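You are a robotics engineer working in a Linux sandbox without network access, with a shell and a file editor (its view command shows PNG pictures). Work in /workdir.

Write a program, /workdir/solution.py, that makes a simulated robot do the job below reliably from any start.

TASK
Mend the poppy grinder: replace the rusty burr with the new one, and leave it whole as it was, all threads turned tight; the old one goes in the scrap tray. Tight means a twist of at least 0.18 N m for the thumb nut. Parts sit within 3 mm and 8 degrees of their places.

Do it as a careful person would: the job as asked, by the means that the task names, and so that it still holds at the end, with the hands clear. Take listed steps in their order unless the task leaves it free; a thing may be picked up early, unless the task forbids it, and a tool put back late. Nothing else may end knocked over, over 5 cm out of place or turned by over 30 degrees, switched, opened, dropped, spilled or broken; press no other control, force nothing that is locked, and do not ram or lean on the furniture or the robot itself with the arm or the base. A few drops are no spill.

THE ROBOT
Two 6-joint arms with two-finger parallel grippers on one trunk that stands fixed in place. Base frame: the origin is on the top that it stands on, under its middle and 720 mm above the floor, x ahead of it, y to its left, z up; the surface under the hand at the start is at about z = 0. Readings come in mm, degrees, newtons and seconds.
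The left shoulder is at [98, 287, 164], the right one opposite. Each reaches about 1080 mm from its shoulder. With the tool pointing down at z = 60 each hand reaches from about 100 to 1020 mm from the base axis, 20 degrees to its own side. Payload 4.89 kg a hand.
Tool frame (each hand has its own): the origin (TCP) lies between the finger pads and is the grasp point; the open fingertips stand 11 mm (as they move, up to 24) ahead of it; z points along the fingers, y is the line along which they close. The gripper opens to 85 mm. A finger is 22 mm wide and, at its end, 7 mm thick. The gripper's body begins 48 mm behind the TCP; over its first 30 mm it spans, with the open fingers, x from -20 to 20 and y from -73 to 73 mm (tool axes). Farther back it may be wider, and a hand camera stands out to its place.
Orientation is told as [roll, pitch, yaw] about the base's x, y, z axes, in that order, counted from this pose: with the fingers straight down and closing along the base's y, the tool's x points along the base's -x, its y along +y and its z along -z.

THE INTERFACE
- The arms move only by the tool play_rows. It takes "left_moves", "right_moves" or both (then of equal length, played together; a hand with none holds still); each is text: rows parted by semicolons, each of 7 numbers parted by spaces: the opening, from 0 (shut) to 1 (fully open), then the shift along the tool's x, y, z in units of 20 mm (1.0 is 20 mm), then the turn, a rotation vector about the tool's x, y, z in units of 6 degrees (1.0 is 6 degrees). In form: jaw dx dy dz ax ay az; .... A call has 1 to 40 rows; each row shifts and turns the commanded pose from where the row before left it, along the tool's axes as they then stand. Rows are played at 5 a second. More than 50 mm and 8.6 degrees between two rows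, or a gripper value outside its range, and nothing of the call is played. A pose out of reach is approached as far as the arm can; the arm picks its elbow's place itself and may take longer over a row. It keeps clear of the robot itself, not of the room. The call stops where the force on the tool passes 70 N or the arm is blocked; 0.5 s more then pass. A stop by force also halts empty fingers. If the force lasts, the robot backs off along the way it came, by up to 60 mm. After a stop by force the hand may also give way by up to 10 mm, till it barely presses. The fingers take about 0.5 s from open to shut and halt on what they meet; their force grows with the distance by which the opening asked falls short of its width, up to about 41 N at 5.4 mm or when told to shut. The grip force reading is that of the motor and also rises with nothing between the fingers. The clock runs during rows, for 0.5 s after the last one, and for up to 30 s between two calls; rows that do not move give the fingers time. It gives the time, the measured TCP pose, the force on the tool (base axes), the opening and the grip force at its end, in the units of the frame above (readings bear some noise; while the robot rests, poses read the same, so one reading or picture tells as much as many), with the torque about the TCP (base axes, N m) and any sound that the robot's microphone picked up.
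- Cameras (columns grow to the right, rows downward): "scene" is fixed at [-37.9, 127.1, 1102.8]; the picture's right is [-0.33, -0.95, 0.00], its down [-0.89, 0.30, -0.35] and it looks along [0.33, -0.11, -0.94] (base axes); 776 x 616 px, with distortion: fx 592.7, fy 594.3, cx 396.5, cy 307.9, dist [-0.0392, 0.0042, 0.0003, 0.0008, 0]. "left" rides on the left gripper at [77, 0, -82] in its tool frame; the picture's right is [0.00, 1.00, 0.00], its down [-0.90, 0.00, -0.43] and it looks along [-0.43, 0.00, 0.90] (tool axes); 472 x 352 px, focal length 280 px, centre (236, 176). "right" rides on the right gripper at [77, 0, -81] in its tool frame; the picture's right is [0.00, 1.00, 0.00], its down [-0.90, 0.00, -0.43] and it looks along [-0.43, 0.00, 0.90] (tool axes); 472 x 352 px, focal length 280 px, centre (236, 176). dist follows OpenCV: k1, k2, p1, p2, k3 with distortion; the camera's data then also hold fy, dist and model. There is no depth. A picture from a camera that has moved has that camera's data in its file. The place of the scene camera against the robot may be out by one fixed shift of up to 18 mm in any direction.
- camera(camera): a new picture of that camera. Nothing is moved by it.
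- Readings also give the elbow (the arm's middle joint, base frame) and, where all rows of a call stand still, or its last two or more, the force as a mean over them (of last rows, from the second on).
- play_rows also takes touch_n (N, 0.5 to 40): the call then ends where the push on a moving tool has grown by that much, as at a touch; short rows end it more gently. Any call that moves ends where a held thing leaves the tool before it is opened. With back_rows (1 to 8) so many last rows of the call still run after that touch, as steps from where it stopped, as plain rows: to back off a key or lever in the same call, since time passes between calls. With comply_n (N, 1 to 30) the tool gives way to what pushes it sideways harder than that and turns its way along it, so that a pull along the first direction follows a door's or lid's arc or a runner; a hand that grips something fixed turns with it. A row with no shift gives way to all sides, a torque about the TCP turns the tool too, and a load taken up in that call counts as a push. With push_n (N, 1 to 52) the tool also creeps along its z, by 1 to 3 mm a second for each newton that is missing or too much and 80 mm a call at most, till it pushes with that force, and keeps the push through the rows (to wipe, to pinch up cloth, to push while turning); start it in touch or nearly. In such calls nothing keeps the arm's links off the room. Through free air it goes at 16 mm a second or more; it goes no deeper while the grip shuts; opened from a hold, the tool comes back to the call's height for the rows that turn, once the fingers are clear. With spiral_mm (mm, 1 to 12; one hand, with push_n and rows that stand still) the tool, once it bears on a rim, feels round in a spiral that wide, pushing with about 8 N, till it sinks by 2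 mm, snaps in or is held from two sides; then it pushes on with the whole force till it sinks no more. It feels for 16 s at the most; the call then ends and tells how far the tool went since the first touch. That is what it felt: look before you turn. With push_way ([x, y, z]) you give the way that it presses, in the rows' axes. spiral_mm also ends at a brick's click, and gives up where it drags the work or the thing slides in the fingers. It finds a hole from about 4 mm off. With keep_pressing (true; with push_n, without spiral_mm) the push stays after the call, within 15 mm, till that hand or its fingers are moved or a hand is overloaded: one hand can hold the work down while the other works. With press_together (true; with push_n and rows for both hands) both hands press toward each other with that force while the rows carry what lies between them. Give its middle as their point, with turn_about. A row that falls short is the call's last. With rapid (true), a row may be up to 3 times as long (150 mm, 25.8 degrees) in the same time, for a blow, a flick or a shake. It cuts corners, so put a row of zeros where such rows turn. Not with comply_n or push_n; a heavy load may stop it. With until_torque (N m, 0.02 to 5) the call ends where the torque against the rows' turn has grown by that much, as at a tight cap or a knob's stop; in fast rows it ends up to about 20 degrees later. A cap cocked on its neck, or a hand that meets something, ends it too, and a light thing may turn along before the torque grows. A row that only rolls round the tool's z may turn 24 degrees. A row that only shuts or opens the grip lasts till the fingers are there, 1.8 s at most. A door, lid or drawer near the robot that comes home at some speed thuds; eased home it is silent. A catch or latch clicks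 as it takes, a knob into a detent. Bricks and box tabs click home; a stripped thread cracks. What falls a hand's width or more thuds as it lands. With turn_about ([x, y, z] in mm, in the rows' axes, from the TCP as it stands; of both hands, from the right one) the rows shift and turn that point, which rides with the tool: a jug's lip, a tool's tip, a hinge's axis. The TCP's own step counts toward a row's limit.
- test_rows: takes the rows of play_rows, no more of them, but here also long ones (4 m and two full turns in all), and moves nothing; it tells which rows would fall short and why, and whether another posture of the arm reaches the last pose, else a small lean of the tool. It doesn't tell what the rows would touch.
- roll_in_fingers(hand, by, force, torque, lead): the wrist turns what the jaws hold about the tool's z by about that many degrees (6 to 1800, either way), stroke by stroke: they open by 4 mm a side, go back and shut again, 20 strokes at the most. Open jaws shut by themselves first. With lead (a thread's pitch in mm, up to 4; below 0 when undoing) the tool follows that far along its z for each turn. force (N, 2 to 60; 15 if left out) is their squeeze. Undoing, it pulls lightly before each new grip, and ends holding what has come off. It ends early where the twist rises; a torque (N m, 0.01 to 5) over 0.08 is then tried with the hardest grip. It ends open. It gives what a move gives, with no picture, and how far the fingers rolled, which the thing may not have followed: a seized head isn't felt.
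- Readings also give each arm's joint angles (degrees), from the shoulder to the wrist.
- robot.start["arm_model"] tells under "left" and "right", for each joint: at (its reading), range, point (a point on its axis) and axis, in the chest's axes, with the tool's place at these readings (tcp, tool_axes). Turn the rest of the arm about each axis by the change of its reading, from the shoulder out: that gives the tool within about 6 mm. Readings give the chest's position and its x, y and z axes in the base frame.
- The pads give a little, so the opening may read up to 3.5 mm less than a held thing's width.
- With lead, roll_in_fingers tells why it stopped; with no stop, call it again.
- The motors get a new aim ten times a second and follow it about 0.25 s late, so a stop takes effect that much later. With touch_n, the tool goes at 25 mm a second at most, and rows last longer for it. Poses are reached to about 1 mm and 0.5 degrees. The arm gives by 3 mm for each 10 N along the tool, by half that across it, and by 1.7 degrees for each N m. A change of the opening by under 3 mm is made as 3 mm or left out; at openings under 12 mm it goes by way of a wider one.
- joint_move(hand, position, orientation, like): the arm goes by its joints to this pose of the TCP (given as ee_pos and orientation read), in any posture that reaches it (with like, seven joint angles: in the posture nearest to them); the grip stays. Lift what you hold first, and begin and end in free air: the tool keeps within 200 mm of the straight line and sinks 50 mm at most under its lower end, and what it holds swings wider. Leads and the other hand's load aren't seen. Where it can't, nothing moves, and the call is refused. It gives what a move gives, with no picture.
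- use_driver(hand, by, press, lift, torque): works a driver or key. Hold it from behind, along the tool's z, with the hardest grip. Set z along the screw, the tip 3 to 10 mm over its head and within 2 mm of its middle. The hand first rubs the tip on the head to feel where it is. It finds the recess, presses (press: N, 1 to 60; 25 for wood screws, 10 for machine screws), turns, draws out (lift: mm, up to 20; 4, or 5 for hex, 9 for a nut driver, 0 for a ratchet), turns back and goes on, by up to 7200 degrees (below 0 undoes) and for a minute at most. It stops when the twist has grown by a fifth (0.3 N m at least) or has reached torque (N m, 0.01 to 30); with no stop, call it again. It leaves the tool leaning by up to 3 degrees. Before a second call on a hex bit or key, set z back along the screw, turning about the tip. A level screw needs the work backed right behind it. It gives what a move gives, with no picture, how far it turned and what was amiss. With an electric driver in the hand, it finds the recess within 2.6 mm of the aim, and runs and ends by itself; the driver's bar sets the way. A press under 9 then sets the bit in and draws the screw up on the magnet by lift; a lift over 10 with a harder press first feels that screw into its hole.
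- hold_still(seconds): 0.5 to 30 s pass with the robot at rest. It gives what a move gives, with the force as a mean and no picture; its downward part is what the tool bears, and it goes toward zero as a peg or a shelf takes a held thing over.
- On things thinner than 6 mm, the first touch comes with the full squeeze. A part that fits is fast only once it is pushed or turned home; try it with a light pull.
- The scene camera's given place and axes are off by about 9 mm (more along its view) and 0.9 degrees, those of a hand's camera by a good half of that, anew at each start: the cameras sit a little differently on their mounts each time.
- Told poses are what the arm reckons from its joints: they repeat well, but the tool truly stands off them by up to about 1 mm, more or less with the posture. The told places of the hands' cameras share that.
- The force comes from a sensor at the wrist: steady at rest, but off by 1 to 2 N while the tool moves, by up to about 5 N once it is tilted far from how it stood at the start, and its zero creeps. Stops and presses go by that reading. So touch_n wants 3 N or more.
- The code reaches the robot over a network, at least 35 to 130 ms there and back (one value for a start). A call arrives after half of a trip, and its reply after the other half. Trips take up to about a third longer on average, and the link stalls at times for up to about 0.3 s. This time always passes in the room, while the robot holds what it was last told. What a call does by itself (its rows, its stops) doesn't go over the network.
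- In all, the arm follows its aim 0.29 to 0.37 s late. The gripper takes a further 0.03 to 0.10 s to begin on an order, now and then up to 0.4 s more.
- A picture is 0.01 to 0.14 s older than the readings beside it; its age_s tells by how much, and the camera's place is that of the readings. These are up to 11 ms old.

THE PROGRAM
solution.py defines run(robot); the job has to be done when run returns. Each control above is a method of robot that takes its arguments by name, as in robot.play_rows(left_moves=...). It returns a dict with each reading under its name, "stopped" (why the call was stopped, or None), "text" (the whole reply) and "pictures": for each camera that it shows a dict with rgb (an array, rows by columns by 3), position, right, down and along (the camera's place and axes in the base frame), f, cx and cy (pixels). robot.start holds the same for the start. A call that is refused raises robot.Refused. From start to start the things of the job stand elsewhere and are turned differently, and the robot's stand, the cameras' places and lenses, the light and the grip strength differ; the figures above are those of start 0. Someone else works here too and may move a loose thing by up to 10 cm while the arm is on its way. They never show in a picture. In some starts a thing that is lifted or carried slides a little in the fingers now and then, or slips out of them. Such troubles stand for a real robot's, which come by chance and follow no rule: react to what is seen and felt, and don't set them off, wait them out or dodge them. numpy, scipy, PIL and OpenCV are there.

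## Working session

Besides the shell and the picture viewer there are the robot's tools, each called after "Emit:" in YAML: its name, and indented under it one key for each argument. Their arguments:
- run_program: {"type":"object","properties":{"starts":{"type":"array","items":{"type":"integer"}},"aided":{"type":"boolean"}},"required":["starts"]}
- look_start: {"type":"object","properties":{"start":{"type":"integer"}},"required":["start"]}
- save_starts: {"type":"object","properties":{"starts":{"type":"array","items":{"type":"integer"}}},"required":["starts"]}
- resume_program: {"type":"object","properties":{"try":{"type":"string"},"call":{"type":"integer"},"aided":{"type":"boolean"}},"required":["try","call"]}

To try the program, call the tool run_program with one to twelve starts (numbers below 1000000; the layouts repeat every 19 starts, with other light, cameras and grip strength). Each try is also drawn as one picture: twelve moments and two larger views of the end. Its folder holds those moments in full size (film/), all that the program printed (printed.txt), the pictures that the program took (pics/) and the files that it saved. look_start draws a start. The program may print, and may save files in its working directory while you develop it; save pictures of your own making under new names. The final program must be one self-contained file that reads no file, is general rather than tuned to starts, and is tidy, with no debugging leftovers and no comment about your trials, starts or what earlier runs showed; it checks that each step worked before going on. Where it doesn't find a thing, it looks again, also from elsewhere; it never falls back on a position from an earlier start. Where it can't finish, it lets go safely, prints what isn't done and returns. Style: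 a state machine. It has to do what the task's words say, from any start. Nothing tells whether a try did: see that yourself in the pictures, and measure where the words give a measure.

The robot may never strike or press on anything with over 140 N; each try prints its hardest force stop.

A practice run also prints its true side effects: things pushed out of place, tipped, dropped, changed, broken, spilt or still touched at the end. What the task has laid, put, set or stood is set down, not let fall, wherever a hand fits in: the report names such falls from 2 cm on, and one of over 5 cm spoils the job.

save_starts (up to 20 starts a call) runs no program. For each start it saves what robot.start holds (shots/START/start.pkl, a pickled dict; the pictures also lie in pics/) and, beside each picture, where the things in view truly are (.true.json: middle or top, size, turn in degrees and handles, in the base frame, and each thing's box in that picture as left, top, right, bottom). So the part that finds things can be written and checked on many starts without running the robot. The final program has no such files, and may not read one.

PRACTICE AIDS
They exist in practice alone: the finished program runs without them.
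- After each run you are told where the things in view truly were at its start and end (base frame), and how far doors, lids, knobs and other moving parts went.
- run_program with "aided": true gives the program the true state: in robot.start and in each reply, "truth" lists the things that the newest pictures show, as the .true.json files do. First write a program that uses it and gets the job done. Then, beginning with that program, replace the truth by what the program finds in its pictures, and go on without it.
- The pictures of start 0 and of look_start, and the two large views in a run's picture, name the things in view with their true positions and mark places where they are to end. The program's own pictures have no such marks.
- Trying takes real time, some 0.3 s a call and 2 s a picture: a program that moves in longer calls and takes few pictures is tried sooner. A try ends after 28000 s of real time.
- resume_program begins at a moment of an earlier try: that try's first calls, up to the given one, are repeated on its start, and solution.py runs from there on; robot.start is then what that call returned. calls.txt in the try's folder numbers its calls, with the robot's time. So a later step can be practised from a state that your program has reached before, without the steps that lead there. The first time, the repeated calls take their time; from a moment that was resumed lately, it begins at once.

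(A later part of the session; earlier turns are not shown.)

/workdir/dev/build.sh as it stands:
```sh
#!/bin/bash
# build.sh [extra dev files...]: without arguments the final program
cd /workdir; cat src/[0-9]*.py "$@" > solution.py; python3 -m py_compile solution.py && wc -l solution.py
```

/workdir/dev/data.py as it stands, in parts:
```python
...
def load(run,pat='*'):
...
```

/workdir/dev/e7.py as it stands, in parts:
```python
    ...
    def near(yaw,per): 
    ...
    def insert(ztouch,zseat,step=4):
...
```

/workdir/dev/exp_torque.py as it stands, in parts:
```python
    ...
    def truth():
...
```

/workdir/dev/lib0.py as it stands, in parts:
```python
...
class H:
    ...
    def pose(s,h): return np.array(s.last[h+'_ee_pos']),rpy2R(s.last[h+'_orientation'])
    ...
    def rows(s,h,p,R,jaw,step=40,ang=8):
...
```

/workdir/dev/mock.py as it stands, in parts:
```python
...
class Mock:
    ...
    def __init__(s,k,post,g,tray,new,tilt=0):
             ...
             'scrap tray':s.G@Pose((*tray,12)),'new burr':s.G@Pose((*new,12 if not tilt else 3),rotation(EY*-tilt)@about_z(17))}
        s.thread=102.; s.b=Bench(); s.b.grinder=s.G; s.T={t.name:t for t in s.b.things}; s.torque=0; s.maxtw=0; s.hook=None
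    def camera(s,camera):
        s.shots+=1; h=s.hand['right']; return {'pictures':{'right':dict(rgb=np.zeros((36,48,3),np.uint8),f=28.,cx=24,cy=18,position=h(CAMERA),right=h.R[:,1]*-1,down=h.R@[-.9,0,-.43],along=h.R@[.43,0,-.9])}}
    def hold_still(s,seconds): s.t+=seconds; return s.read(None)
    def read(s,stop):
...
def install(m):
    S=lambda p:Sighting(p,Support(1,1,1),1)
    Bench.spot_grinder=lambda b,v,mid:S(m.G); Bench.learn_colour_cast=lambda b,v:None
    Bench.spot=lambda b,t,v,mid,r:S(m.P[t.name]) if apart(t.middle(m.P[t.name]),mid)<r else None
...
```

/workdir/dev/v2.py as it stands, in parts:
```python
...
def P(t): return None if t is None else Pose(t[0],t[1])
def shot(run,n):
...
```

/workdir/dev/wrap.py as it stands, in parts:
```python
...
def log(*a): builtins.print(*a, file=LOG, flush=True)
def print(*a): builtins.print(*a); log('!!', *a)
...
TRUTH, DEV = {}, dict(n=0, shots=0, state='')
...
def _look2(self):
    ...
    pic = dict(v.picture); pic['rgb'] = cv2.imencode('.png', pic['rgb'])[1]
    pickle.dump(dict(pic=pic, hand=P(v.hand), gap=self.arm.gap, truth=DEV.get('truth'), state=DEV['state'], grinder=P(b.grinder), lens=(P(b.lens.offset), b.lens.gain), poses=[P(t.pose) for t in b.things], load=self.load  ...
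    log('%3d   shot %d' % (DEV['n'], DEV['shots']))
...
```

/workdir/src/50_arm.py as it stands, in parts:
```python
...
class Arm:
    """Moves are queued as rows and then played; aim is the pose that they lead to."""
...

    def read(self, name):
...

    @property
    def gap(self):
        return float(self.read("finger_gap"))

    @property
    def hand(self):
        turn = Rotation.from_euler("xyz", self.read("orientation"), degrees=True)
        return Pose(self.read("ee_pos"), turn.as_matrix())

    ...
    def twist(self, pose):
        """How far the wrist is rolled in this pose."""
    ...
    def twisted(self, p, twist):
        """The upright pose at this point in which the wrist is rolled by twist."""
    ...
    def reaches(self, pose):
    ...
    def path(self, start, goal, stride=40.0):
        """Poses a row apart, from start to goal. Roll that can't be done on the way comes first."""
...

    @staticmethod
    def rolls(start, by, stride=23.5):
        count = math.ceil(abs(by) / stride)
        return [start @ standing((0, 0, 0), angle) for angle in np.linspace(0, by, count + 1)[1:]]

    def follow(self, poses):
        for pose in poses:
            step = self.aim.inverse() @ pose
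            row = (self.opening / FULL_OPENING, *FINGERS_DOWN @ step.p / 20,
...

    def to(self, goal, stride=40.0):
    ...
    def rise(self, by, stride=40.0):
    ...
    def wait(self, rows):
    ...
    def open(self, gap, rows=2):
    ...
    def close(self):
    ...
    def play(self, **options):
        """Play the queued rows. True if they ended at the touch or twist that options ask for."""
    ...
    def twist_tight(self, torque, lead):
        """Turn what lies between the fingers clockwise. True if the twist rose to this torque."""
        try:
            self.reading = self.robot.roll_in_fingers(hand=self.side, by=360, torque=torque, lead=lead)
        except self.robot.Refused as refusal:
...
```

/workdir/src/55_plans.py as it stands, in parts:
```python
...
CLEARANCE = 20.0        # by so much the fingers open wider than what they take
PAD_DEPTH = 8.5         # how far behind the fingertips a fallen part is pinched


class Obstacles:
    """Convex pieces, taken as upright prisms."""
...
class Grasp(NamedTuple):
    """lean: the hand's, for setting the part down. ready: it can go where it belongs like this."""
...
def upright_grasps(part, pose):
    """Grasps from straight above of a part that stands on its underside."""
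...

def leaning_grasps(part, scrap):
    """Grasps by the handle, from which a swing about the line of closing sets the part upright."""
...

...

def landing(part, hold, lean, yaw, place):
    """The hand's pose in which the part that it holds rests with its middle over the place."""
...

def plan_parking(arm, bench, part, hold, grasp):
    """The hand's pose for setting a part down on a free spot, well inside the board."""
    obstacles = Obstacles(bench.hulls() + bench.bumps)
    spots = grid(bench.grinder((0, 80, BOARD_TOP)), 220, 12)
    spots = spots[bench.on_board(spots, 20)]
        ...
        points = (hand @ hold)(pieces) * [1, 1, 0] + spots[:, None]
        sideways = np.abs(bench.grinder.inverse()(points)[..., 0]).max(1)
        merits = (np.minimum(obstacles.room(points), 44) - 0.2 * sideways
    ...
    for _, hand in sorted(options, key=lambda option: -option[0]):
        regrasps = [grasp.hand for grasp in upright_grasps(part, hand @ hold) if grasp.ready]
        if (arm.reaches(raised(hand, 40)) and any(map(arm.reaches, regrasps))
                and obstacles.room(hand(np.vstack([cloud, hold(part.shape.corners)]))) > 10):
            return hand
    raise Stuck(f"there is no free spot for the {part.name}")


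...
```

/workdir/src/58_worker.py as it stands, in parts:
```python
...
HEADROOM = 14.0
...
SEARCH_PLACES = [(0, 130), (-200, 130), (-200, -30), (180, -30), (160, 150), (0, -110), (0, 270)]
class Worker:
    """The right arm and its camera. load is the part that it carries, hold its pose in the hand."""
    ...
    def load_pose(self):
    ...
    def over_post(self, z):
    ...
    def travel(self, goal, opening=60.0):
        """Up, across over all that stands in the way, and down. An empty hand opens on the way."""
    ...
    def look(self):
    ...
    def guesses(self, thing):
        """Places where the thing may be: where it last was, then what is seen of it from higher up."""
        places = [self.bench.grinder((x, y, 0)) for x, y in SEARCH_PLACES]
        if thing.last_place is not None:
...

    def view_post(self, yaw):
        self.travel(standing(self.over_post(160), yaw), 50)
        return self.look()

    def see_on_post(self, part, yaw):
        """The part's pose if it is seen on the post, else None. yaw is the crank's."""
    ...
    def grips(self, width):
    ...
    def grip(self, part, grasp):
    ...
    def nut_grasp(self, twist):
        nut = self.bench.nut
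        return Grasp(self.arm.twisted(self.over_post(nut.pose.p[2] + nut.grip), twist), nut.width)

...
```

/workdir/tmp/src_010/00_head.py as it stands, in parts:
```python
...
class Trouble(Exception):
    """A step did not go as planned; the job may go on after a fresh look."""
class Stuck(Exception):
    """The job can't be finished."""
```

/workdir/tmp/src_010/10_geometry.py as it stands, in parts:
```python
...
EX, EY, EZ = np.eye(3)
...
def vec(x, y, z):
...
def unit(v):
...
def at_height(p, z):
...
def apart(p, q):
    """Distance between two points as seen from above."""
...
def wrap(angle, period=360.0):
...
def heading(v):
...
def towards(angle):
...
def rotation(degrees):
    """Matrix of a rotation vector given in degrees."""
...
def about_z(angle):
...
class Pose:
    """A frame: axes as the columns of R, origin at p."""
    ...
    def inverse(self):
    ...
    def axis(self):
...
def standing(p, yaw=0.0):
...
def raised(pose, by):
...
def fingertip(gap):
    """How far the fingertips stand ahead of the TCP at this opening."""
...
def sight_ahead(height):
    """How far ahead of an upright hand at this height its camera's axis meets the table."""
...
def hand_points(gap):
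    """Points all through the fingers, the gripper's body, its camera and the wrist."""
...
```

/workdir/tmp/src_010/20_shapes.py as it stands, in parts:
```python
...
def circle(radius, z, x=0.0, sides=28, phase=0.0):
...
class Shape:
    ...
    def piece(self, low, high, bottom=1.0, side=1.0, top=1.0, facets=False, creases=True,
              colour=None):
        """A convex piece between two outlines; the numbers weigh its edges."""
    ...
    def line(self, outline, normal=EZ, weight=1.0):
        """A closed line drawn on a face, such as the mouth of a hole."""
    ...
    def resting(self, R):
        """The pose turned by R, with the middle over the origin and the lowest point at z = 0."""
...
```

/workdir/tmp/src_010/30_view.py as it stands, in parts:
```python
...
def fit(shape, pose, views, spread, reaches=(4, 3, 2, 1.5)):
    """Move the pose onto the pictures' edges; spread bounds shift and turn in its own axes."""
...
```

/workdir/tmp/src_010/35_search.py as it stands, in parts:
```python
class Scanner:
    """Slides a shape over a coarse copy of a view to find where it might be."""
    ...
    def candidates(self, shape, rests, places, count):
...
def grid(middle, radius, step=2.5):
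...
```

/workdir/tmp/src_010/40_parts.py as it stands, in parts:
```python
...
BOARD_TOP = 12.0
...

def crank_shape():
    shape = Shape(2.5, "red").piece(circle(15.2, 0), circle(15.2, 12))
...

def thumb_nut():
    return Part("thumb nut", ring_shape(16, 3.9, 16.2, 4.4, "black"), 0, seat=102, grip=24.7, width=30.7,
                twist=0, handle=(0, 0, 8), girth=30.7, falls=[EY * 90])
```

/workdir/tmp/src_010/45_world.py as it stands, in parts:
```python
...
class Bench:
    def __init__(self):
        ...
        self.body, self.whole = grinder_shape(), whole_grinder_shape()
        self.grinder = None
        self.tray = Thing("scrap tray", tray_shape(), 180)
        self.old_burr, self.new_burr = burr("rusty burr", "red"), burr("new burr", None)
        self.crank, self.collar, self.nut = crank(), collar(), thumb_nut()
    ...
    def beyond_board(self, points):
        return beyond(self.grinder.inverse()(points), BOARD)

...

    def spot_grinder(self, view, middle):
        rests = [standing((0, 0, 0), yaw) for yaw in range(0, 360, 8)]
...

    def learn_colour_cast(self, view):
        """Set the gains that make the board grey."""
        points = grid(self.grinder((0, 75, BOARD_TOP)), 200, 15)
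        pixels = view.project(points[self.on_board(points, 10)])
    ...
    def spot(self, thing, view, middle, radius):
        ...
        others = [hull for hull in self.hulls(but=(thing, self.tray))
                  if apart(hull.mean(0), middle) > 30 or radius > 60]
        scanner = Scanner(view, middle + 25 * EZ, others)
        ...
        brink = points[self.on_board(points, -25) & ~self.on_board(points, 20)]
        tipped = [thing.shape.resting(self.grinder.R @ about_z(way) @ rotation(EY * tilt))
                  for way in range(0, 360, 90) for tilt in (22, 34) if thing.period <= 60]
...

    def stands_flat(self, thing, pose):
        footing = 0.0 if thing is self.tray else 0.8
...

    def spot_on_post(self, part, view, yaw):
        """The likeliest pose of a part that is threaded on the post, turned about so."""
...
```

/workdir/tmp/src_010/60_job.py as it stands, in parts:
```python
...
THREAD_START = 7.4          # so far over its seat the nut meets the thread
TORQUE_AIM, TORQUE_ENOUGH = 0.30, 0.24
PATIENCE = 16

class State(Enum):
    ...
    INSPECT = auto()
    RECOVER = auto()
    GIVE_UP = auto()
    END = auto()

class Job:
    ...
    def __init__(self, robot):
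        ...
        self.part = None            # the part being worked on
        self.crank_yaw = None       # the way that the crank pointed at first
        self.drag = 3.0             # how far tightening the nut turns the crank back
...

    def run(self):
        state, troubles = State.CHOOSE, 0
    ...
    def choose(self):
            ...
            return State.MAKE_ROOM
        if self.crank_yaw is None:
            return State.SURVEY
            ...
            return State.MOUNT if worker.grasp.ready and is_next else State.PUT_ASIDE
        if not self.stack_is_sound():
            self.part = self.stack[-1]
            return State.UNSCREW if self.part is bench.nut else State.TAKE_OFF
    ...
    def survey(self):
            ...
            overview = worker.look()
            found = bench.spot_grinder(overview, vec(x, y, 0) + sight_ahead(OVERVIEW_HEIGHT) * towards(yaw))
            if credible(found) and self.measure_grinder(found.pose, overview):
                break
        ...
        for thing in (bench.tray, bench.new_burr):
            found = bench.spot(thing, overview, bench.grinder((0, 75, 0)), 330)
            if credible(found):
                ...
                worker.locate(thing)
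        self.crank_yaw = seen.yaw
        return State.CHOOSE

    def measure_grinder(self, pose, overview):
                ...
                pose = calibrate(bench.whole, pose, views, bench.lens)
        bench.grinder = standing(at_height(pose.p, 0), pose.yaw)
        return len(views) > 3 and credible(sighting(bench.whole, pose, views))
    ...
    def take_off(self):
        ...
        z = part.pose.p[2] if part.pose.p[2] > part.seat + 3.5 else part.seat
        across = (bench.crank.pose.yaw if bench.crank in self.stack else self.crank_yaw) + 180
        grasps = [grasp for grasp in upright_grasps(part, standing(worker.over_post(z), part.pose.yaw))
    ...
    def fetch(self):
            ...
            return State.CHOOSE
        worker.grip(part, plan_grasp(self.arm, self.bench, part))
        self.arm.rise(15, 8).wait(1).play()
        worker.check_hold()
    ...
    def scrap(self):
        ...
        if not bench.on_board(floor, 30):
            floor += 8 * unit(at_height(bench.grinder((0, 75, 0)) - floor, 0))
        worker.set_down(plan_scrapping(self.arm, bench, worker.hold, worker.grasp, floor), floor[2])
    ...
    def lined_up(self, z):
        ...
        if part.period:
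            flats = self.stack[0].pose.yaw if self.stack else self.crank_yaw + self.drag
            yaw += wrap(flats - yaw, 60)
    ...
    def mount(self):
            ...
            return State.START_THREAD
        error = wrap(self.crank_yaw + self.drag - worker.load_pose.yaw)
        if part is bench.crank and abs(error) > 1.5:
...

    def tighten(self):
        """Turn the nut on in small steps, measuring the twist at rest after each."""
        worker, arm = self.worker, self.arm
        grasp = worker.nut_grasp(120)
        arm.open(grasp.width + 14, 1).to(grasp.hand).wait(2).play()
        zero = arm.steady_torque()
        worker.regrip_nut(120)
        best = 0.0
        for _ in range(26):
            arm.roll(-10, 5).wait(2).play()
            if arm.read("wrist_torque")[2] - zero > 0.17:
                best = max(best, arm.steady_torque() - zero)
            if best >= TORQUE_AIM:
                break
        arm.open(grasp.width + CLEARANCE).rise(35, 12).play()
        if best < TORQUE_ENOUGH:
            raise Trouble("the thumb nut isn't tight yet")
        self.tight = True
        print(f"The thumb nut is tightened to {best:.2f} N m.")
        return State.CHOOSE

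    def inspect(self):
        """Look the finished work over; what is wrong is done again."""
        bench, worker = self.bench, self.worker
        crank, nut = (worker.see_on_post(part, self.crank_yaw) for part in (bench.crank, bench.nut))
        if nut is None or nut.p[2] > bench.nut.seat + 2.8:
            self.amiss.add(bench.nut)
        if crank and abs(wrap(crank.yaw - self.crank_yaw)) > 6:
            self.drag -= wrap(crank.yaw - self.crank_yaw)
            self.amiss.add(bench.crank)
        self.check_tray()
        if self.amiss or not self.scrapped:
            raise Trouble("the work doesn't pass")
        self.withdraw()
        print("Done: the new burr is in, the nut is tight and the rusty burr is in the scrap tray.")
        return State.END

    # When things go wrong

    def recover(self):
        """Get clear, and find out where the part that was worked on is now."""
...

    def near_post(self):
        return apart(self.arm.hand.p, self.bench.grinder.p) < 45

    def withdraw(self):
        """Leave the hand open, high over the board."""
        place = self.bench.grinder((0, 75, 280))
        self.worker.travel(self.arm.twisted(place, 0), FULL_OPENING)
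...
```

```bash
cd /workdir && cat > dev/ed.py <<'E'
def sub(f, a, b, n=1):
    f='/workdir/src/'+f if not f.startswith(('/','dev')) else f
    s=open(f).read(); assert s.count(a)>=1, (f,a); assert n!=1 or s.count(a)==1, (f,a,s.count(a)); open(f,'w').write(s.replace(a,b))
def between(f, a, b, new):
    f='/workdir/src/'+f
    s=open(f).read(); i=s.index(a); j=s.index(b,i) if b else len(s); open(f,'w').write(s[:i]+new+s[j:])
E
python3 - <<'E'
import sys; sys.path.insert(0,'dev')
from ed import *
# ---- parts
sub('40_parts.py','''def crank_shape():''','''def nut_shape():
    shape = ring_shape(16, 3.9, 16.2, 4.4, "black")
    shape.piece(circle(8.3, 0), circle(8.3, 3.9), 0.5, 0, 0)
    return shape.line(circle(4.4, 0, sides=14), -EZ)


def crank_shape():''')
between('40_parts.py','def thumb_nut():',None,'''def thumb_nut():
    return Part("thumb nut", nut_shape(), 0, seat=102, grip=24.7, width=30.7, twist=0,
                handle=(0, 0, 10), girth=30.7, falls=[EY * 90, EY * 180])


''')
# ---- geometry
sub('10_geometry.py','''    @property
    def yaw(self):''','''    @property
    def slant(self):
        """The tilt, whichever way up it is."""
        return min(self.tilt, 180 - self.tilt)

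    @property
    def yaw(self):''')
# ---- world
f='45_world.py'
sub(f,'''        self.grinder = None
''','''        self.grinder = None
        self.board = None       # the board's frame: the grinder's as it stood at first
''')
sub(f,'beyond(self.grinder.inverse()(points), BOARD)','beyond(self.board.inverse()(points), BOARD)')
between(f,'    def spot_grinder(','    def learn_colour_cast','''    @staticmethod
    def spot_grinder(shape, views, middle, radius, yaws):
        rests = [standing((0, 0, 0), yaw) for yaw in yaws]
        poses = Scanner(views[0], middle).candidates(shape, rests, grid(middle, radius, 3), 4)
        spread = [FREE, FREE, FREE if len(views) == 1 else HELD, HELD, HELD, FREE]
        return likeliest(sighting(shape, fit(shape, pose, views, spread), views) for pose in poses)

''')
sub(f,'grid(self.grinder((0, 75, BOARD_TOP)), 200, 15)','grid(self.board((0, 75, BOARD_TOP)), 200, 15)')
sub(f,'''                  if apart(hull.mean(0), middle) > 30 or radius > 60]''','''                  if (apart(hull.mean(0), middle) > 30 or radius > 60) and np.ptp(hull[:, 0]) < 125]''')
sub(f,'thing.shape.resting(self.grinder.R @ about_z(way)','thing.shape.resting(self.board.R @ about_z(way)')
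between(f,'    def stands_flat(','    def spot_on_post','''    def clearance(self, thing, pose):
        """How far the thing's lowest point is off the ground; None where the ground has a step."""
        corners = thing.shape.corners
        footing = 0.0 if thing is self.tray else 0.8
        ground = self.ground(pose(corners * [footing, footing, 0]), thing)
        return abs(pose(corners)[:, 2].min() - ground[0]) if np.ptp(ground) < 1 else None

    def stands_flat(self, thing, pose):
        clearance = self.clearance(thing, pose)
        return pose.slant < 3 and clearance is not None and clearance < 2.5

    def settle(self, thing, pose, views):
        """Fit a loose thing; one that stands flat keeps its height and stays level."""
        turn = FREE if thing.period else HELD
        if self.stands_flat(thing, pose):
            return fit(thing.shape, pose, views, [FREE, FREE, HELD, HELD, HELD, turn])
        return fit(thing.shape, pose, views, [3, 3, 3, 3, 3, turn])

    def refine(self, thing, pose, views):
        """The best fit of a loose thing to several views, from a pose that is nearly right."""
        starts = [pose]
        if pose.slant < 12:
            place = at_height(pose.p, self.ground(pose.p, thing))
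            starts.append(standing(place, pose.yaw))
            if thing is self.nut:
                starts.append(Pose(place) @ thing.shape.resting(rotation(EY * 180)))
        turns = (0, 15, 30, 45) if thing.period == 60 else (0,)
        poses = [self.settle(thing, start @ standing((0, 0, 0), turn), views)
                 for start in starts for turn in turns]
        return likeliest(sighting(thing.shape, pose, views, self.oddness(thing, pose)) for pose in poses)

    def oddness(self, thing, pose):
        """The handicap of a pose in which the thing doesn't stand flat, or hovers, or is sunk."""
        if self.stands_flat(thing, pose):
            return 0.0
        return 0.03 + 0.025 * np.clip((self.clearance(thing, pose) or 0) - 1.5, 0, 3)

''')
# ---- plans
f='55_plans.py'
sub(f,'''PAD_DEPTH = 8.5         # how far behind the fingertips a fallen part is pinched
''','''PAD_DEPTH = 8.5         # how far behind the fingertips a fallen part is pinched
DETOUR = 70.0           # the cost of a grasp that only takes a part to a better place
''')
between(f,'def leaning_grasps(','def landing(','''def leaning_grasps(part, pose, scrap):
    """Grasps by the handle. A swing about the line of closing then sets the part upright, or on
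    its side if it lies upside down; failing that, it is only moved."""
    ways = range(0, 360, 30) if pose.slant < 8 else heading(pose.axis) + np.array([0, 180])
    for way in ways:
        tilt = math.degrees(math.atan2(pose.axis @ towards(way), pose.axis[2]))
        swing = tilt if abs(tilt) < 135 else 90
        for lean in range(-60, 61, 5 if pose.tilt >= 8 else 20):
            hand = Pose(pose(part.handle), about_z(way) @ rotation(EY * lean))
            hand = hand @ Pose((0, 0, fingertip(part.girth) - PAD_DEPTH))
            for after, cost in [(lean, 20)] if scrap else [(lean - swing, 20), (lean, DETOUR)]:
                if -38 <= after <= 56:
                    yield Grasp(hand, part.girth, after, scrap, cost + (lean ** 2 + 2 * after ** 2) / 300)


def plan_grasp(arm, bench, part, pose):
    """The best way to take a loose part that lies in this pose; None if there is none."""
    grasps = list(leaning_grasps(part, pose, scrap=part is bench.old_burr))
    if pose.tilt < 4:
        grasps += upright_grasps(part, pose)
    obstacles = Obstacles(bench.hulls(but=[part]))
    best, best_merit = None, -math.inf
    for grasp in sorted(grasps, key=lambda grasp: grasp.cost):
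        if 12 - grasp.cost < best_merit:
            break
        points = grasp.hand(np.vstack([hand_points(round(grasp.width + extra))
                                       for extra in (0, CLEARANCE)]))
        sunk = max(0, np.max(bench.ground(points, part) + 0.8 - points[:, 2]))
        hand, points = raised(grasp.hand, sunk), points + sunk * EZ
        if sunk > 9.5 or not (arm.reaches(hand) and arm.reaches(raised(hand, 35))):
            continue
        room = obstacles.room(points)
        merit = (min(room, 12) - grasp.cost - sunk - 0.02 * abs(arm.twist(hand) - arm.twist(arm.aim))
                 - 0.03 * bench.beyond_board(points).max())
        if room > 2 and merit > best_merit:
            best, best_merit = grasp._replace(hand=hand), merit
    return best


''')
sub(f,'grid(bench.grinder((0, 80, BOARD_TOP)), 220, 12)','grid(bench.board((0, 80, BOARD_TOP)), 220, 12)')
sub(f,'np.abs(bench.grinder.inverse()(points)[..., 0])','np.abs(bench.board.inverse()(points)[..., 0])')
between(f,'''        regrasps = [grasp.hand''','''    raise Stuck(f"there is no free spot''','''        if (arm.reaches(raised(hand, 40))
                and obstacles.room(hand(np.vstack([cloud, hold(part.shape.corners)]))) > 10
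                and can_go_on(arm, bench, part, hand @ hold)):
            return hand
''')
sub(f,'''def plan_parking(''','''def can_go_on(arm, bench, part, pose):
    """Whether a part that is set down in this pose can be taken again to some purpose."""
    if pose.tilt < 25:
        grasp = plan_grasp(arm, bench, part, standing(at_height(pose.p, BOARD_TOP), pose.yaw))
        return grasp is not None and grasp.ready
    grasp = plan_grasp(arm, bench, part, pose)
    return grasp is not None and grasp.cost < DETOUR


def plan_parking(''')
# ---- worker
f='58_worker.py'
sub(f,'self.bench.grinder((x, y, 0)) for x, y in SEARCH_PLACES','self.bench.board((x, y, 0)) for x, y in SEARCH_PLACES')
sub(f,'''    def view_post(self, yaw):
        self.travel(standing(self.over_post(160), yaw), 50)
        return self.look()
''','''    def view_post(self, yaw, height=160):
        self.travel(standing(self.over_post(height), yaw), 50)
        return self.look()

    def find_grinder_again(self):
        """Follow the grinder, should it have been shifted on its board. Gives that shift."""
        bench, last = self.bench, self.bench.grinder
        views = [self.view_post(last.yaw + turn, 200) for turn in (90, 180)]
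        found = bench.spot_grinder(bench.body, views, last.p, 110, last.yaw + np.arange(-40, 41, 8))
        if not credible(found):
            raise Trouble("the grinder is not where it was")
        if apart(found.pose.p, last.p) > 1.2 or abs(wrap(found.pose.yaw - last.yaw)) > 1.5:
            bench.grinder = standing(at_height(found.pose.p, 0), found.pose.yaw)
        return bench.grinder @ last.inverse()
''')
sub(f,'''        return Grasp(self.arm.twisted(self.over_post(nut.pose.p[2] + nut.grip), twist), nut.width)''','''        hand = self.arm.twisted(self.over_post(nut.pose.p[2] + nut.grip), twist)
        return Grasp(hand, nut.width, ready=False)''')
# ---- job
f='60_job.py'
sub(f,'TORQUE_AIM, TORQUE_ENOUGH = 0.30, 0.24\n','TORQUE = 0.28               # N m; well over the 0.18 that count as tight\n')
sub(f,'    RECOVER = auto()\n','    RECOVER = auto()\n    TAKE_STOCK = auto()\n')
between(f,'        self.crank_yaw = None  ','    def run(self):','''        self.crank_turn = None      # how the crank was turned against the grinder at first
        self.room_made = self.scrapped = self.tight = self.post_in_doubt = False

    @property
    def crank_yaw(self):
        return self.bench.grinder.yaw + self.crank_turn

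''')
sub(f,'        if self.crank_yaw is None:','        if self.crank_turn is None:')
sub(f,'''        if not self.stack_is_sound():
            self.part = self.stack[-1]''','''        if self.post_in_doubt:
            return State.TAKE_STOCK
        if not self.stack_is_sound():
            self.part = self.stack[-1]''')
sub(f,'''            found = bench.spot_grinder(overview, vec(x, y, 0) + sight_ahead(OVERVIEW_HEIGHT) * towards(yaw))
''','''            middle = vec(x, y, 0) + sight_ahead(OVERVIEW_HEIGHT) * towards(yaw)
            found = bench.spot_grinder(bench.whole, [overview], middle, 330, range(0, 360, 8))
''')
sub(f,'bench.grinder((0, 75, 0)), 330)','bench.board((0, 75, 0)), 330)')
sub(f,'        self.crank_yaw = seen.yaw\n','        self.crank_turn = wrap(seen.yaw - bench.grinder.yaw)\n')
sub(f,'        bench.grinder = standing(at_height(pose.p, 0), pose.yaw)','        bench.board = bench.grinder = standing(at_height(pose.p, 0), pose.yaw)')
sub(f,'''        worker.grip(part, plan_grasp(self.arm, self.bench, part))
''','''        grasp = plan_grasp(self.arm, self.bench, part, part.pose)
        if grasp is None:
            raise Trouble(f"there is no way to grip the {part.name} where it lies")
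        worker.grip(part, grasp)
''')
sub(f,'unit(at_height(bench.grinder((0, 75, 0)) - floor, 0))','unit(at_height(bench.board((0, 75, 0)) - floor, 0))')
sub(f,'self.stack else self.crank_yaw + self.drag','self.stack else self.crank_yaw')
sub(f,'wrap(self.crank_yaw + self.drag - worker.load_pose.yaw)','wrap(self.crank_yaw - worker.load_pose.yaw)')
between(f,'    def tighten(self):','    def near_post','''    def tighten(self):
        """Turn the nut on till the wrist feels the twist that is aimed at."""
        arm, grasp = self.arm, self.worker.nut_grasp(100)
        arm.open(grasp.width + 14, 1).to(grasp.hand).wait(1).play()
        if not arm.twist_tight(TORQUE, PITCH):
            raise Trouble("the thumb nut isn't tight yet")
        arm.open(grasp.width + CLEARANCE).rise(35, 12).play()
        self.tight = True
        return State.CHOOSE

    def inspect(self):
        """Look the finished work over; what is wrong is done again."""
        bench, worker = self.bench, self.worker
        self.follow_grinder()
        crank, nut = (worker.see_on_post(part, self.crank_yaw) for part in (bench.crank, bench.nut))
        if nut is None or abs(nut.p[2] - bench.nut.seat) > 2.8:
            self.amiss.add(bench.nut)
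        if crank and abs(wrap(crank.yaw - self.crank_yaw)) > 6.5:
            self.amiss.add(bench.crank)
        self.check_tray()
        if self.amiss or not self.scrapped:
            raise Trouble("the work doesn't pass")
        self.withdraw()
        print(f"Done: the new burr is in, the thumb nut is tightened to {TORQUE} N m"
              " and the rusty burr is in the scrap tray.")
        return State.END

    # When things go wrong

    def recover(self):
        """Get clear, with the load if that is still held and comes freely."""
        worker, arm = self.worker, self.arm
        self.post_in_doubt |= self.near_post()
        if worker.load and worker.grips(worker.grasp.width):
            way = POST_TOP + HEADROOM - worker.load_pose.p[2] if self.near_post() else 25
            if not arm.rise(max(way, 5), 5).play(touch_n=20):
                return State.PUT_ASIDE
        if worker.load:
            worker.load.last_place = worker.load.middle(worker.load_pose)
            worker.load = None
        arm.open(max(arm.gap + CLEARANCE, 45)).rise(max(5, min(70, 180 - arm.aim.p[2])), 15).play()
        return State.CHOOSE

    def take_stock(self):
        """See where the grinder stands, and whether the part last worked on is on its post."""
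        part = self.part
        self.follow_grinder()
        if part.pose is None or part in self.stack:
            seen = self.worker.see_on_post(part, self.crank_yaw)
            if seen:
                part.note(seen)
            if seen and part not in self.stack:
                self.stack.append(part)
                self.amiss.add(part)
            if not seen and part in self.stack:
                self.stack.remove(part)
                self.amiss.discard(part)
                part.pose = None
        self.post_in_doubt = False
        return State.CHOOSE

    def follow_grinder(self):
        shift = self.worker.find_grinder_again()
        for part in self.stack:
            part.note(shift @ part.pose)

''')
sub(f,'''        return apart(self.arm.hand.p, self.bench.grinder.p) < 45''','''        return self.crank_turn is not None and apart(self.arm.hand.p, self.bench.grinder.p) < 60''')
sub(f,'place = self.bench.grinder((0, 75, 280))','place = self.bench.board((0, 75, 280))')
sub('50_arm.py','by=360, torque','by=120, torque')
sub('dev/wrap.py',"grinder=P(b.grinder),","grinder=P(b.grinder), board=P(b.board),")
E
cat > tmp/u2.py <<'E'
import sys,time; sys.path.insert(0,'/workdir/dev')
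from v2 import *
import re
# flipped nut: refine on pairs
for run,pair in (('010_start17',(42,43)),('010_start17',(37,38))):
    b,v=shot(run,pair[0]); _,w=shot(run,pair[1]); c=np.array(v.truth['thumb nut']['centre'])
    f=b.spot(b.nut,v,c,25); print('spot',f.pose.p.round(1),round(f.pose.tilt),round(f.score,2))
    place=at_height(f.pose.p,12)
    for st in (standing(place),Pose(place)@b.nut.shape.resting(rotation(EY*180))):
        p=b.settle(b.nut,st,[v,w]); print('  ',round(p.tilt),sighting(b.nut.shape,p,[v,w]))
    f=b.refine(b.nut,f.pose,[v,w]); print('refine',f.pose.p.round(1),round(f.pose.tilt),round(f.score,2))
for s in (0,1,4,6,10,13,14,16,18):
    run='010_start%d'%s; L=open('/workdir/runs/%s/log.txt'%run).read().split('\n')
    k=[i for i,l in enumerate(L) if 'refine thumb nut' in l][0]
    ns=[int(l.split()[-1]) for l in L[:k] if ' shot ' in l][-2:]
    b,v=shot(run,ns[0]); _,w=shot(run,ns[1]); c=np.array(w.truth['thumb nut']['centre']); place=at_height(c,12)
    print(s,[round(sighting(b.nut.shape,b.settle(b.nut,st,[v,w]),[v,w]).score,2) for st in (standing(place),Pose(place)@b.nut.shape.resting(rotation(EY*180)))], round(b.refine(b.nut,standing(place),[v,w]).pose.tilt))
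    # grinder tracking from post views
    ns=[int(L[i-1].split()[-1]) for i,l in enumerate(L) if 'spot_on_post' in l and ' shot ' in L[i-1]]
    for n in ns[1:6:2]+ns[-1:]:
        b,v=shot(run,n); t=v.truth.get('poppy grinder'); t0=time.time(); last=b.grinder@standing((20,-30,0),12)
        f=b.spot_grinder(b.body,[v,v],last.p,110,last.yaw+np.arange(-40,41,8))
        post=np.array(t['centre'])+5*towards(t['yaw']+90)
        print('    ',n,(f.pose.p-at_height(post,0)).round(1),round(wrap(f.pose.yaw-t['yaw']),1),'vs survey',(f.pose.p-b.grinder.p).round(1),round(f.pose.yaw-b.grinder.yaw,1),np.round(f.support,2),round(time.time()-t0,1))
E
python3 tmp/u2.py 2>&1 | sed 's/Sighting(pose=<[^>]*>, //; s/np.float[0-9]*//g'
```

```text
spot [414.4 -11.7  28.2] 180 0.77
   0 support=Support(edges=(0.43817154184420315), colour=(0.9164743312370572), in_view=(1.0)), score=(0.6294926576013448))
   180 support=Support(edges=(0.7024775133774046), colour=(0.9400171104166721), in_view=(1.0)), score=(0.7974933521931116))
refine [414.3 -11.6  28.2] 180 0.8
spot [375.7  48.9  12. ] 0 0.74
   0 support=Support(edges=(0.6652303045145702), colour=(0.922486249812266), in_view=(1.0)), score=(0.7681326826336485))
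   180 support=Support(edges=(0.4029534477096078), colour=(0.9309666717202544), in_view=(1.0)), score=(0.6141587373138664))
refine [375.8  48.8  12. ] 0 0.77
0 [(0.78), (0.63)] 0
     14 [-0.7 -0.4 -0. ] 0.4 vs survey [-0.2 -0.1 -0. ] 0.2 [0.84 1.   0.92] 0.3
     40 [-0.6 -0.4 -0. ] 0.4 vs survey [-0.2 -0.1 -0. ] 0.2 [0.84 1.   0.93] 0.3
     50 [-0.7 -0.3 -0. ] 0.1 vs survey [-0.3  0.  -0. ] -0.1 [0.82 1.   0.93] 0.3
     51 [-0.7 -0.3 -0. ] 0.0 vs survey [-0.2 -0.  -0. ] -0.1 [0.82 1.   0.93] 0.3
1 [(0.77), (0.65)] 0
     14 [-0.2  1.  -0. ] 0.2 vs survey [-0.   0.1 -0. ] 0.2 [0.82 1.   0.92] 0.3
     31 [0.1 0.9 0. ] 0.2 vs survey [0.2 0.1 0. ] 0.1 [0.83 1.   0.93] 0.3
     41 [ 0.3  1.5 -0. ] -0.7 vs survey [ 0.5  0.6 -0. ] -0.8 [0.83 1.   0.93] 0.3
     42 [ 0.3  1.5 -0. ] -0.7 vs survey [ 0.4  0.6 -0. ] -0.8 [0.82 1.   0.93] 0.3
4 [(0.76), (0.61)] 0
     14 [0.1 0.2 0. ] -0.6 vs survey [0.  0.1 0. ] 0.2 [0.82 1.   0.95] 0.2
     32 [-2.3 -1.6 -0. ] 2.8 vs survey [-2.3 -1.8 -0. ] 2.7 [0.52 1.   0.97] 0.3
     48 [-0.  -0.2 -0. ] -0.1 vs survey [-0.1 -0.4 -0. ] -0.2 [0.82 1.   0.95] 0.3
     54 [0.1 0.4 0. ] -0.5 vs survey [0.1 0.2 0. ] -0.6 [0.81 1.   0.94] 0.3
6 [(0.78), (0.62)] 0
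     14 [-0.1 -0.6  0. ] -0.1 vs survey [ 0.1 -0.1  0. ] 0.2 [0.87 1.   0.96] 0.2
     37 [-0.4 -0.5  0. ] -0.1 vs survey [-0.1 -0.1  0. ] 0.2 [0.86 1.   0.96] 0.2
     47 [-1.   0.1 -0. ] -0.1 vs survey [-0.8  0.2 -0. ] -15.8 [0.83 1.   0.98] 0.3
     58 [-0.2 -0.3 -0. ] 0.5 vs survey [23.9  7.1 -0. ] 10.8 [0.8  1.   0.86] 0.2
10 [(0.76), (0.61)] 0
     14 [-0.1 -0.1  0. ] 0.1 vs survey [ 0.  -0.1  0. ] 0.1 [0.84 1.   0.95] 0.3
     31 [-0.1  0.1  0. ] 0.2 vs survey [-0.  0.  0.] 0.1 [0.85 1.   0.93] 0.3
     41 [-0.2  0.3 -0. ] -0.2 vs survey [-0.1  0.3 -0. ] -0.2 [0.83 1.   0.94] 0.3
     42 [-0.3  0.3 -0. ] -0.2 vs survey [-0.2  0.2 -0. ] -0.2 [0.83 1.   0.95] 0.3
13 [(0.76), (0.61)] 0
     14 [ 0.   0.4 -0. ] -0.2 vs survey [-0.2 -0.2 -0. ] 0.1 [0.83 1.   0.99] 0.3
     31 [-0.   0.6  0. ] -0.1 vs survey [-0.3 -0.1  0. ] 0.1 [0.82 1.   0.98] 0.2
     41 [ 0.2  0.5 -0. ] 3.4 vs survey [ 0.1 -0.1 -0. ] -32.4 [0.69 0.8  1.  ] 0.2
     65 [0. 1. 0.] 100.4 vs survey [-1.3  0.1  0. ] 43.7 [0.63 0.56 1.  ] 0.2
14 [(0.79), (0.63)] 0
     14 [0.1 0.3 0. ] 0.1 vs survey [0. 0. 0.] 0.2 [0.85 1.   0.99] 0.2
     31 [-0.   0.3 -0. ] -0.0 vs survey [-0.1  0.1 -0. ] 0.1 [0.86 1.   0.99] 0.2
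     41 [ 0.1  0.  -0. ] -0.3 vs survey [ 0.1 -0.2 -0. ] -0.2 [0.83 1.   0.99] 0.2
     42 [ 0.1 -0.  -0. ] -0.3 vs survey [ 0.1 -0.2 -0. ] -0.2 [0.82 1.   0.99] 0.2
16 [(0.79), (0.65)] 0
     14 [0.  0.2 0. ] -0.3 vs survey [-0.3  0.1  0. ] 0.2 [0.82 1.   0.96] 0.2
     31 [0.2 0.3 0. ] -0.4 vs survey [-0.1  0.2  0. ] 0.1 [0.82 1.   0.96] 0.2
     41 [ 0.1 -0.5 -0. ] 0.2 vs survey [-0.2 -0.7 -0. ] -0.3 [0.83 1.   0.97] 0.3
     42 [ 0.1 -0.5  0. ] 0.2 vs survey [-0.2 -0.7  0. ] -0.4 [0.83 1.   0.97] 0.3
18 [(0.72), (0.57)] 0
     14 [-1.  -0.2 -0. ] 0.2 vs survey [ 0.  -0.4 -0. ] 0.2 [0.83 1.   0.93] 0.3
     35 [-1.1  0.1  0. ] 0.2 vs survey [-0.1 -0.1  0. ] 0.3 [0.86 1.   0.93] 0.3
     45 [-1.  -0.3 -0. ] 0.2 vs survey [ 0.   0.4 -0. ] -0.8 [0.83 1.   0.92] 0.2
     46 [-1.  -0.3 -0. ] 0.3 vs survey [-0.   0.4 -0. ] -0.7 [0.83 1.   0.92] 0.3
```

```bash
cd /workdir && python3 - <<'E'
import sys; sys.path.insert(0,'dev')
from ed import *
sub('45_world.py','''        return likeliest(sighting(shape, fit(shape, pose, views, spread), views) for pose in poses)
''','''        poses = [fit(shape, pose, views, spread, (5, 5, 4, 3, 2, 1.5)) for pose in poses]
        return likeliest(sighting(shape, pose, views) for pose in poses)
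''')
E
python3 tmp/u2.py 2>&1 | grep -E '^ +[0-9]+ \[' | awk '{print}' | sed -n '9,12p;23,24p'
cat > dev/inject.py <<'E'


# ---- dev fault injection: drop carried parts ----
_follow, _play, _travel = Arm.follow, Arm.play, Worker.travel
INJ = dict(plan=None, poses=[], armed=False)
def _follow2(self, poses):
    poses = list(poses); INJ['poses'] += poses
    return _follow(self, poses)
def _travel2(self, goal, opening=60.0):
    if INJ['plan'] is None:
        rng = INJ['rng'] = np.random.default_rng(int(self.robot.start['pictures']['right']['rgb'].sum()) + SALT)
        INJ['plan'] = make_plan(rng); log('   plan', INJ['plan'])
    key = (self.load.name, DEV['state']) if self.load else None
    INJ['armed'] = key in INJ['plan'] and DEV['state'] != 'give_up' and apart(goal.p, self.arm.aim.p) > 60 and key
    try: return _travel(self, goal, opening)
    finally: INJ['armed'] = False
def _play2(self, **options):
    poses, INJ['poses'] = INJ['poses'], []
    if not INJ['armed']: return _play(self, **options)
    mode = INJ['plan'].pop(INJ['armed']); INJ['armed'] = False; rng = INJ['rng']; job = DEV['job']
    d = np.array([apart(p.p, job.bench.grinder.p) for p in poses])
    moving = [k for k in range(1, len(poses) - 1) if np.linalg.norm(poses[k].p - poses[k - 1].p) > 3]
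    if mode == 'hopper':
        want = rng.uniform(15, 55); self.rows = []
        far = poses[int(np.argmax(d))]; near = poses[int(np.argmin(d))]
        top = max(p.p[2] for p in poses)
        self.aim = self.hand; self.rise(max(0, top - self.aim.p[2]))
        self.to(Pose(at_height(job.bench.grinder.p + want * unit(at_height(far.p - job.bench.grinder.p, 0)), top), near.R)).wait(1)
        self.open(self.gap + 12, 2)
    else:
        k = int(rng.choice(moving)); wide = '%.4f' % ((self.gap + 12) / 85)
        self.rows = self.rows[:k] + [' '.join([wide] + r.split()[1:]) for r in self.rows[k:k + 2]]
        self.aim = poses[len(self.rows) - 1]
    self.close(); _play(self); INJ['poses'] = []
    log('   INJECTED', mode)
    self.aim = self.hand
    raise Trouble('injected slip')
Arm.follow, Arm.play, Worker.travel = _follow2, _play2, _travel2
CARRIES = [('thumb nut', 'put_aside'), ('collar', 'put_aside'), ('crank', 'put_aside'), ('rusty burr', 'scrap'),
           ('new burr', 'mount'), ('crank', 'mount'), ('collar', 'mount'), ('thumb nut', 'mount')]
E
cat > dev/plan_any.py <<'E'
SALT = 0
def make_plan(rng):
    return {CARRIES[k]: 'any' for k in rng.choice(8, 3, replace=False)}
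E
dev/build.sh dev/wrap.py dev/inject.py dev/plan_any.py
python3 - <<'E'
import sys; sys.path.insert(0,'/workdir/dev')
from ed import *
sub('dev/mock.py','s.b=Bench(); s.b.grinder=s.G;','s.b=Bench(); s.b.board=s.b.grinder=s.G;')
sub('dev/mock.py','Bench.spot_grinder=lambda b,v,mid:S(m.G)','Bench.spot_grinder=lambda b,*a:S(m.G)')
sub('dev/mock.py',"    def hold_still(s,seconds): s.t+=seconds; return s.read(None)","    def roll_in_fingers(s,**k): s.t+=14; return s.read('the twist at the wrist rose to the torque asked for')")
E
python3 dev/mock.py | tail -32
```

```text
     14 [0.1 0.2 0. ] -0.6 vs survey [0.  0.1 0. ] 0.2 [0.82 1.   0.95] 0.3
     32 [-0.1 -0.3 -0. ] 0.0 vs survey [-0.1 -0.5 -0. ] -0.1 [0.87 1.   0.95] 0.3
     48 [-0.  -0.2 -0. ] -0.1 vs survey [-0.1 -0.4 -0. ] -0.2 [0.82 1.   0.95] 0.3
     54 [0.1 0.4 0. ] -0.5 vs survey [0.1 0.1 0. ] -0.6 [0.81 1.   0.94] 0.3
     41 [ 0.2  0.6 -0. ] 0.1 vs survey [ 0.1  0.  -0. ] -35.6 [0.82 1.   1.  ] 0.3
     65 [0. 1. 0.] 108.3 vs survey [-1.3  0.1  0. ] 51.6 [0.64 0.48 0.99] 0.3
1955 solution.py
6 MAKE_ROOM None [471. -58. 374.] 0 0 None
21 SURVEY None [240.  40. 160.] 86 0 None
82 UNSCREW thumb nut [240.  40. 151.] -149 0 [ -0.  -0. 127.]
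91 PUT_ASIDE thumb nut [376.  30. 106.] 60 0 [  0. 136.  12.]
98 TAKE_OFF collar [240.  40. 152.] 86 0 [  0.  -0. 126.]
106 PUT_ASIDE collar [424.  -6. 103.] 90 0 [ 33. 187.  12.]
115 TAKE_OFF crank [240.  40. 151.] 86 0 [  0.   0. 126.]
123 PUT_ASIDE crank [376. -66. 142.] 0 0 [ 93. 183.  12.]
131 TAKE_OFF rusty burr [240.  40. 189.] 56 0 [  0.   0. 126.]
140 SCRAP rusty burr [406. 154. 137.] 60 0 [-125.  158.   16.]
150 FETCH new burr [329. 290.  70.] 86 10 [-238.   71.   18.]
159 PUT_ASIDE new burr [424.  54. 114.] 60 0 [-27. 182.  12.]
168 FETCH new burr [424.  54.  90.] -13 0 [-27. 182.  27.]
181 MOUNT new burr [240.  40. 160.] 86 0 [-0.  0. 39.]
192 FETCH crank [417. -66.  52.] 0 0 [ 93. 183.  27.]
202 MOUNT crank [240.  40. 160.] 86 0 [ 0.  0. 77.]
212 FETCH collar [424.  -6.  53.] 0 0 [ 33. 187.  27.]
222 MOUNT collar [240.  40. 160.] 86 0 [-0.  0. 89.]
232 FETCH thumb nut [376.  30.  52.] -38 0 [  0. 136.  27.]
239 MOUNT thumb nut [240.  40. 134.] -150 0 [ -0.   0. 109.]
249 START_THREAD thumb nut [240.  40. 136.] -102 0 [  0.   0. 108.]
292 SCREW_DOWN thumb nut [240.  40. 127.] -82 0 [  0.   0. 102.]
310 TIGHTEN thumb nut [240.  40. 163.] 153 0 [  0.   0. 102.]
Done: the new burr is in, the thumb nut is tightened to 0.28 N m and the rusty burr is in the scrap tray.
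321 INSPECT thumb nut [315.  35. 280.] 46 0 [  0.   0. 102.]
  t 321 calls 143 shots 50 twist 158 cpu 2.8 {'rusty burr': [-125.0, 158.0, 16.0], 'crank': [0.0, 0.0, 77.0], 'collar': [-0.0, 0.0, 89.0], 'thumb nut': [0.0, 0.0, 102.0], 'new burr': [-0.0, 0.0, 39.0]} 0
Done: the new burr is in, the thumb nut is tightened to 0.28 N m and the rusty burr is in the scrap tray.
  t 302 calls 131 shots 45 twist 158 cpu 2.5 {'rusty burr': [-155.0, 170.0, 16.0], 'crank': [0.0, 0.0, 77.0], 'collar': [-0.0, -0.0, 89.0], 'thumb nut': [0.0, 0.0, 102.0], 'new burr': [-0.0, -0.0, 39.0]} 0
Done: the new burr is in, the thumb nut is tightened to 0.28 N m and the rusty burr is in the scrap tray.
  t 303 calls 131 shots 45 twist 158 cpu 2.3 {'rusty burr': [-211.0, 105.0, 16.0], 'crank': [0.0, 0.0, 77.0], 'collar': [0.0, -0.0, 89.0], 'thumb nut': [0.0, 0.0, 102.0], 'new burr': [-0.0, -0.0, 39.0]} 0
Done: the new burr is in, the thumb nut is tightened to 0.28 N m and the rusty burr is in the scrap tray.
  t 306 calls 131 shots 45 twist 158 cpu 2.5 {'rusty burr': [-210.0, 116.0, 16.0], 'crank': [0.0, -0.0, 77.0], 'collar': [0.0, 0.0, 89.0], 'thumb nut': [0.0, 0.0, 102.0], 'new burr': [0.0, 0.0, 39.0]} 0
```

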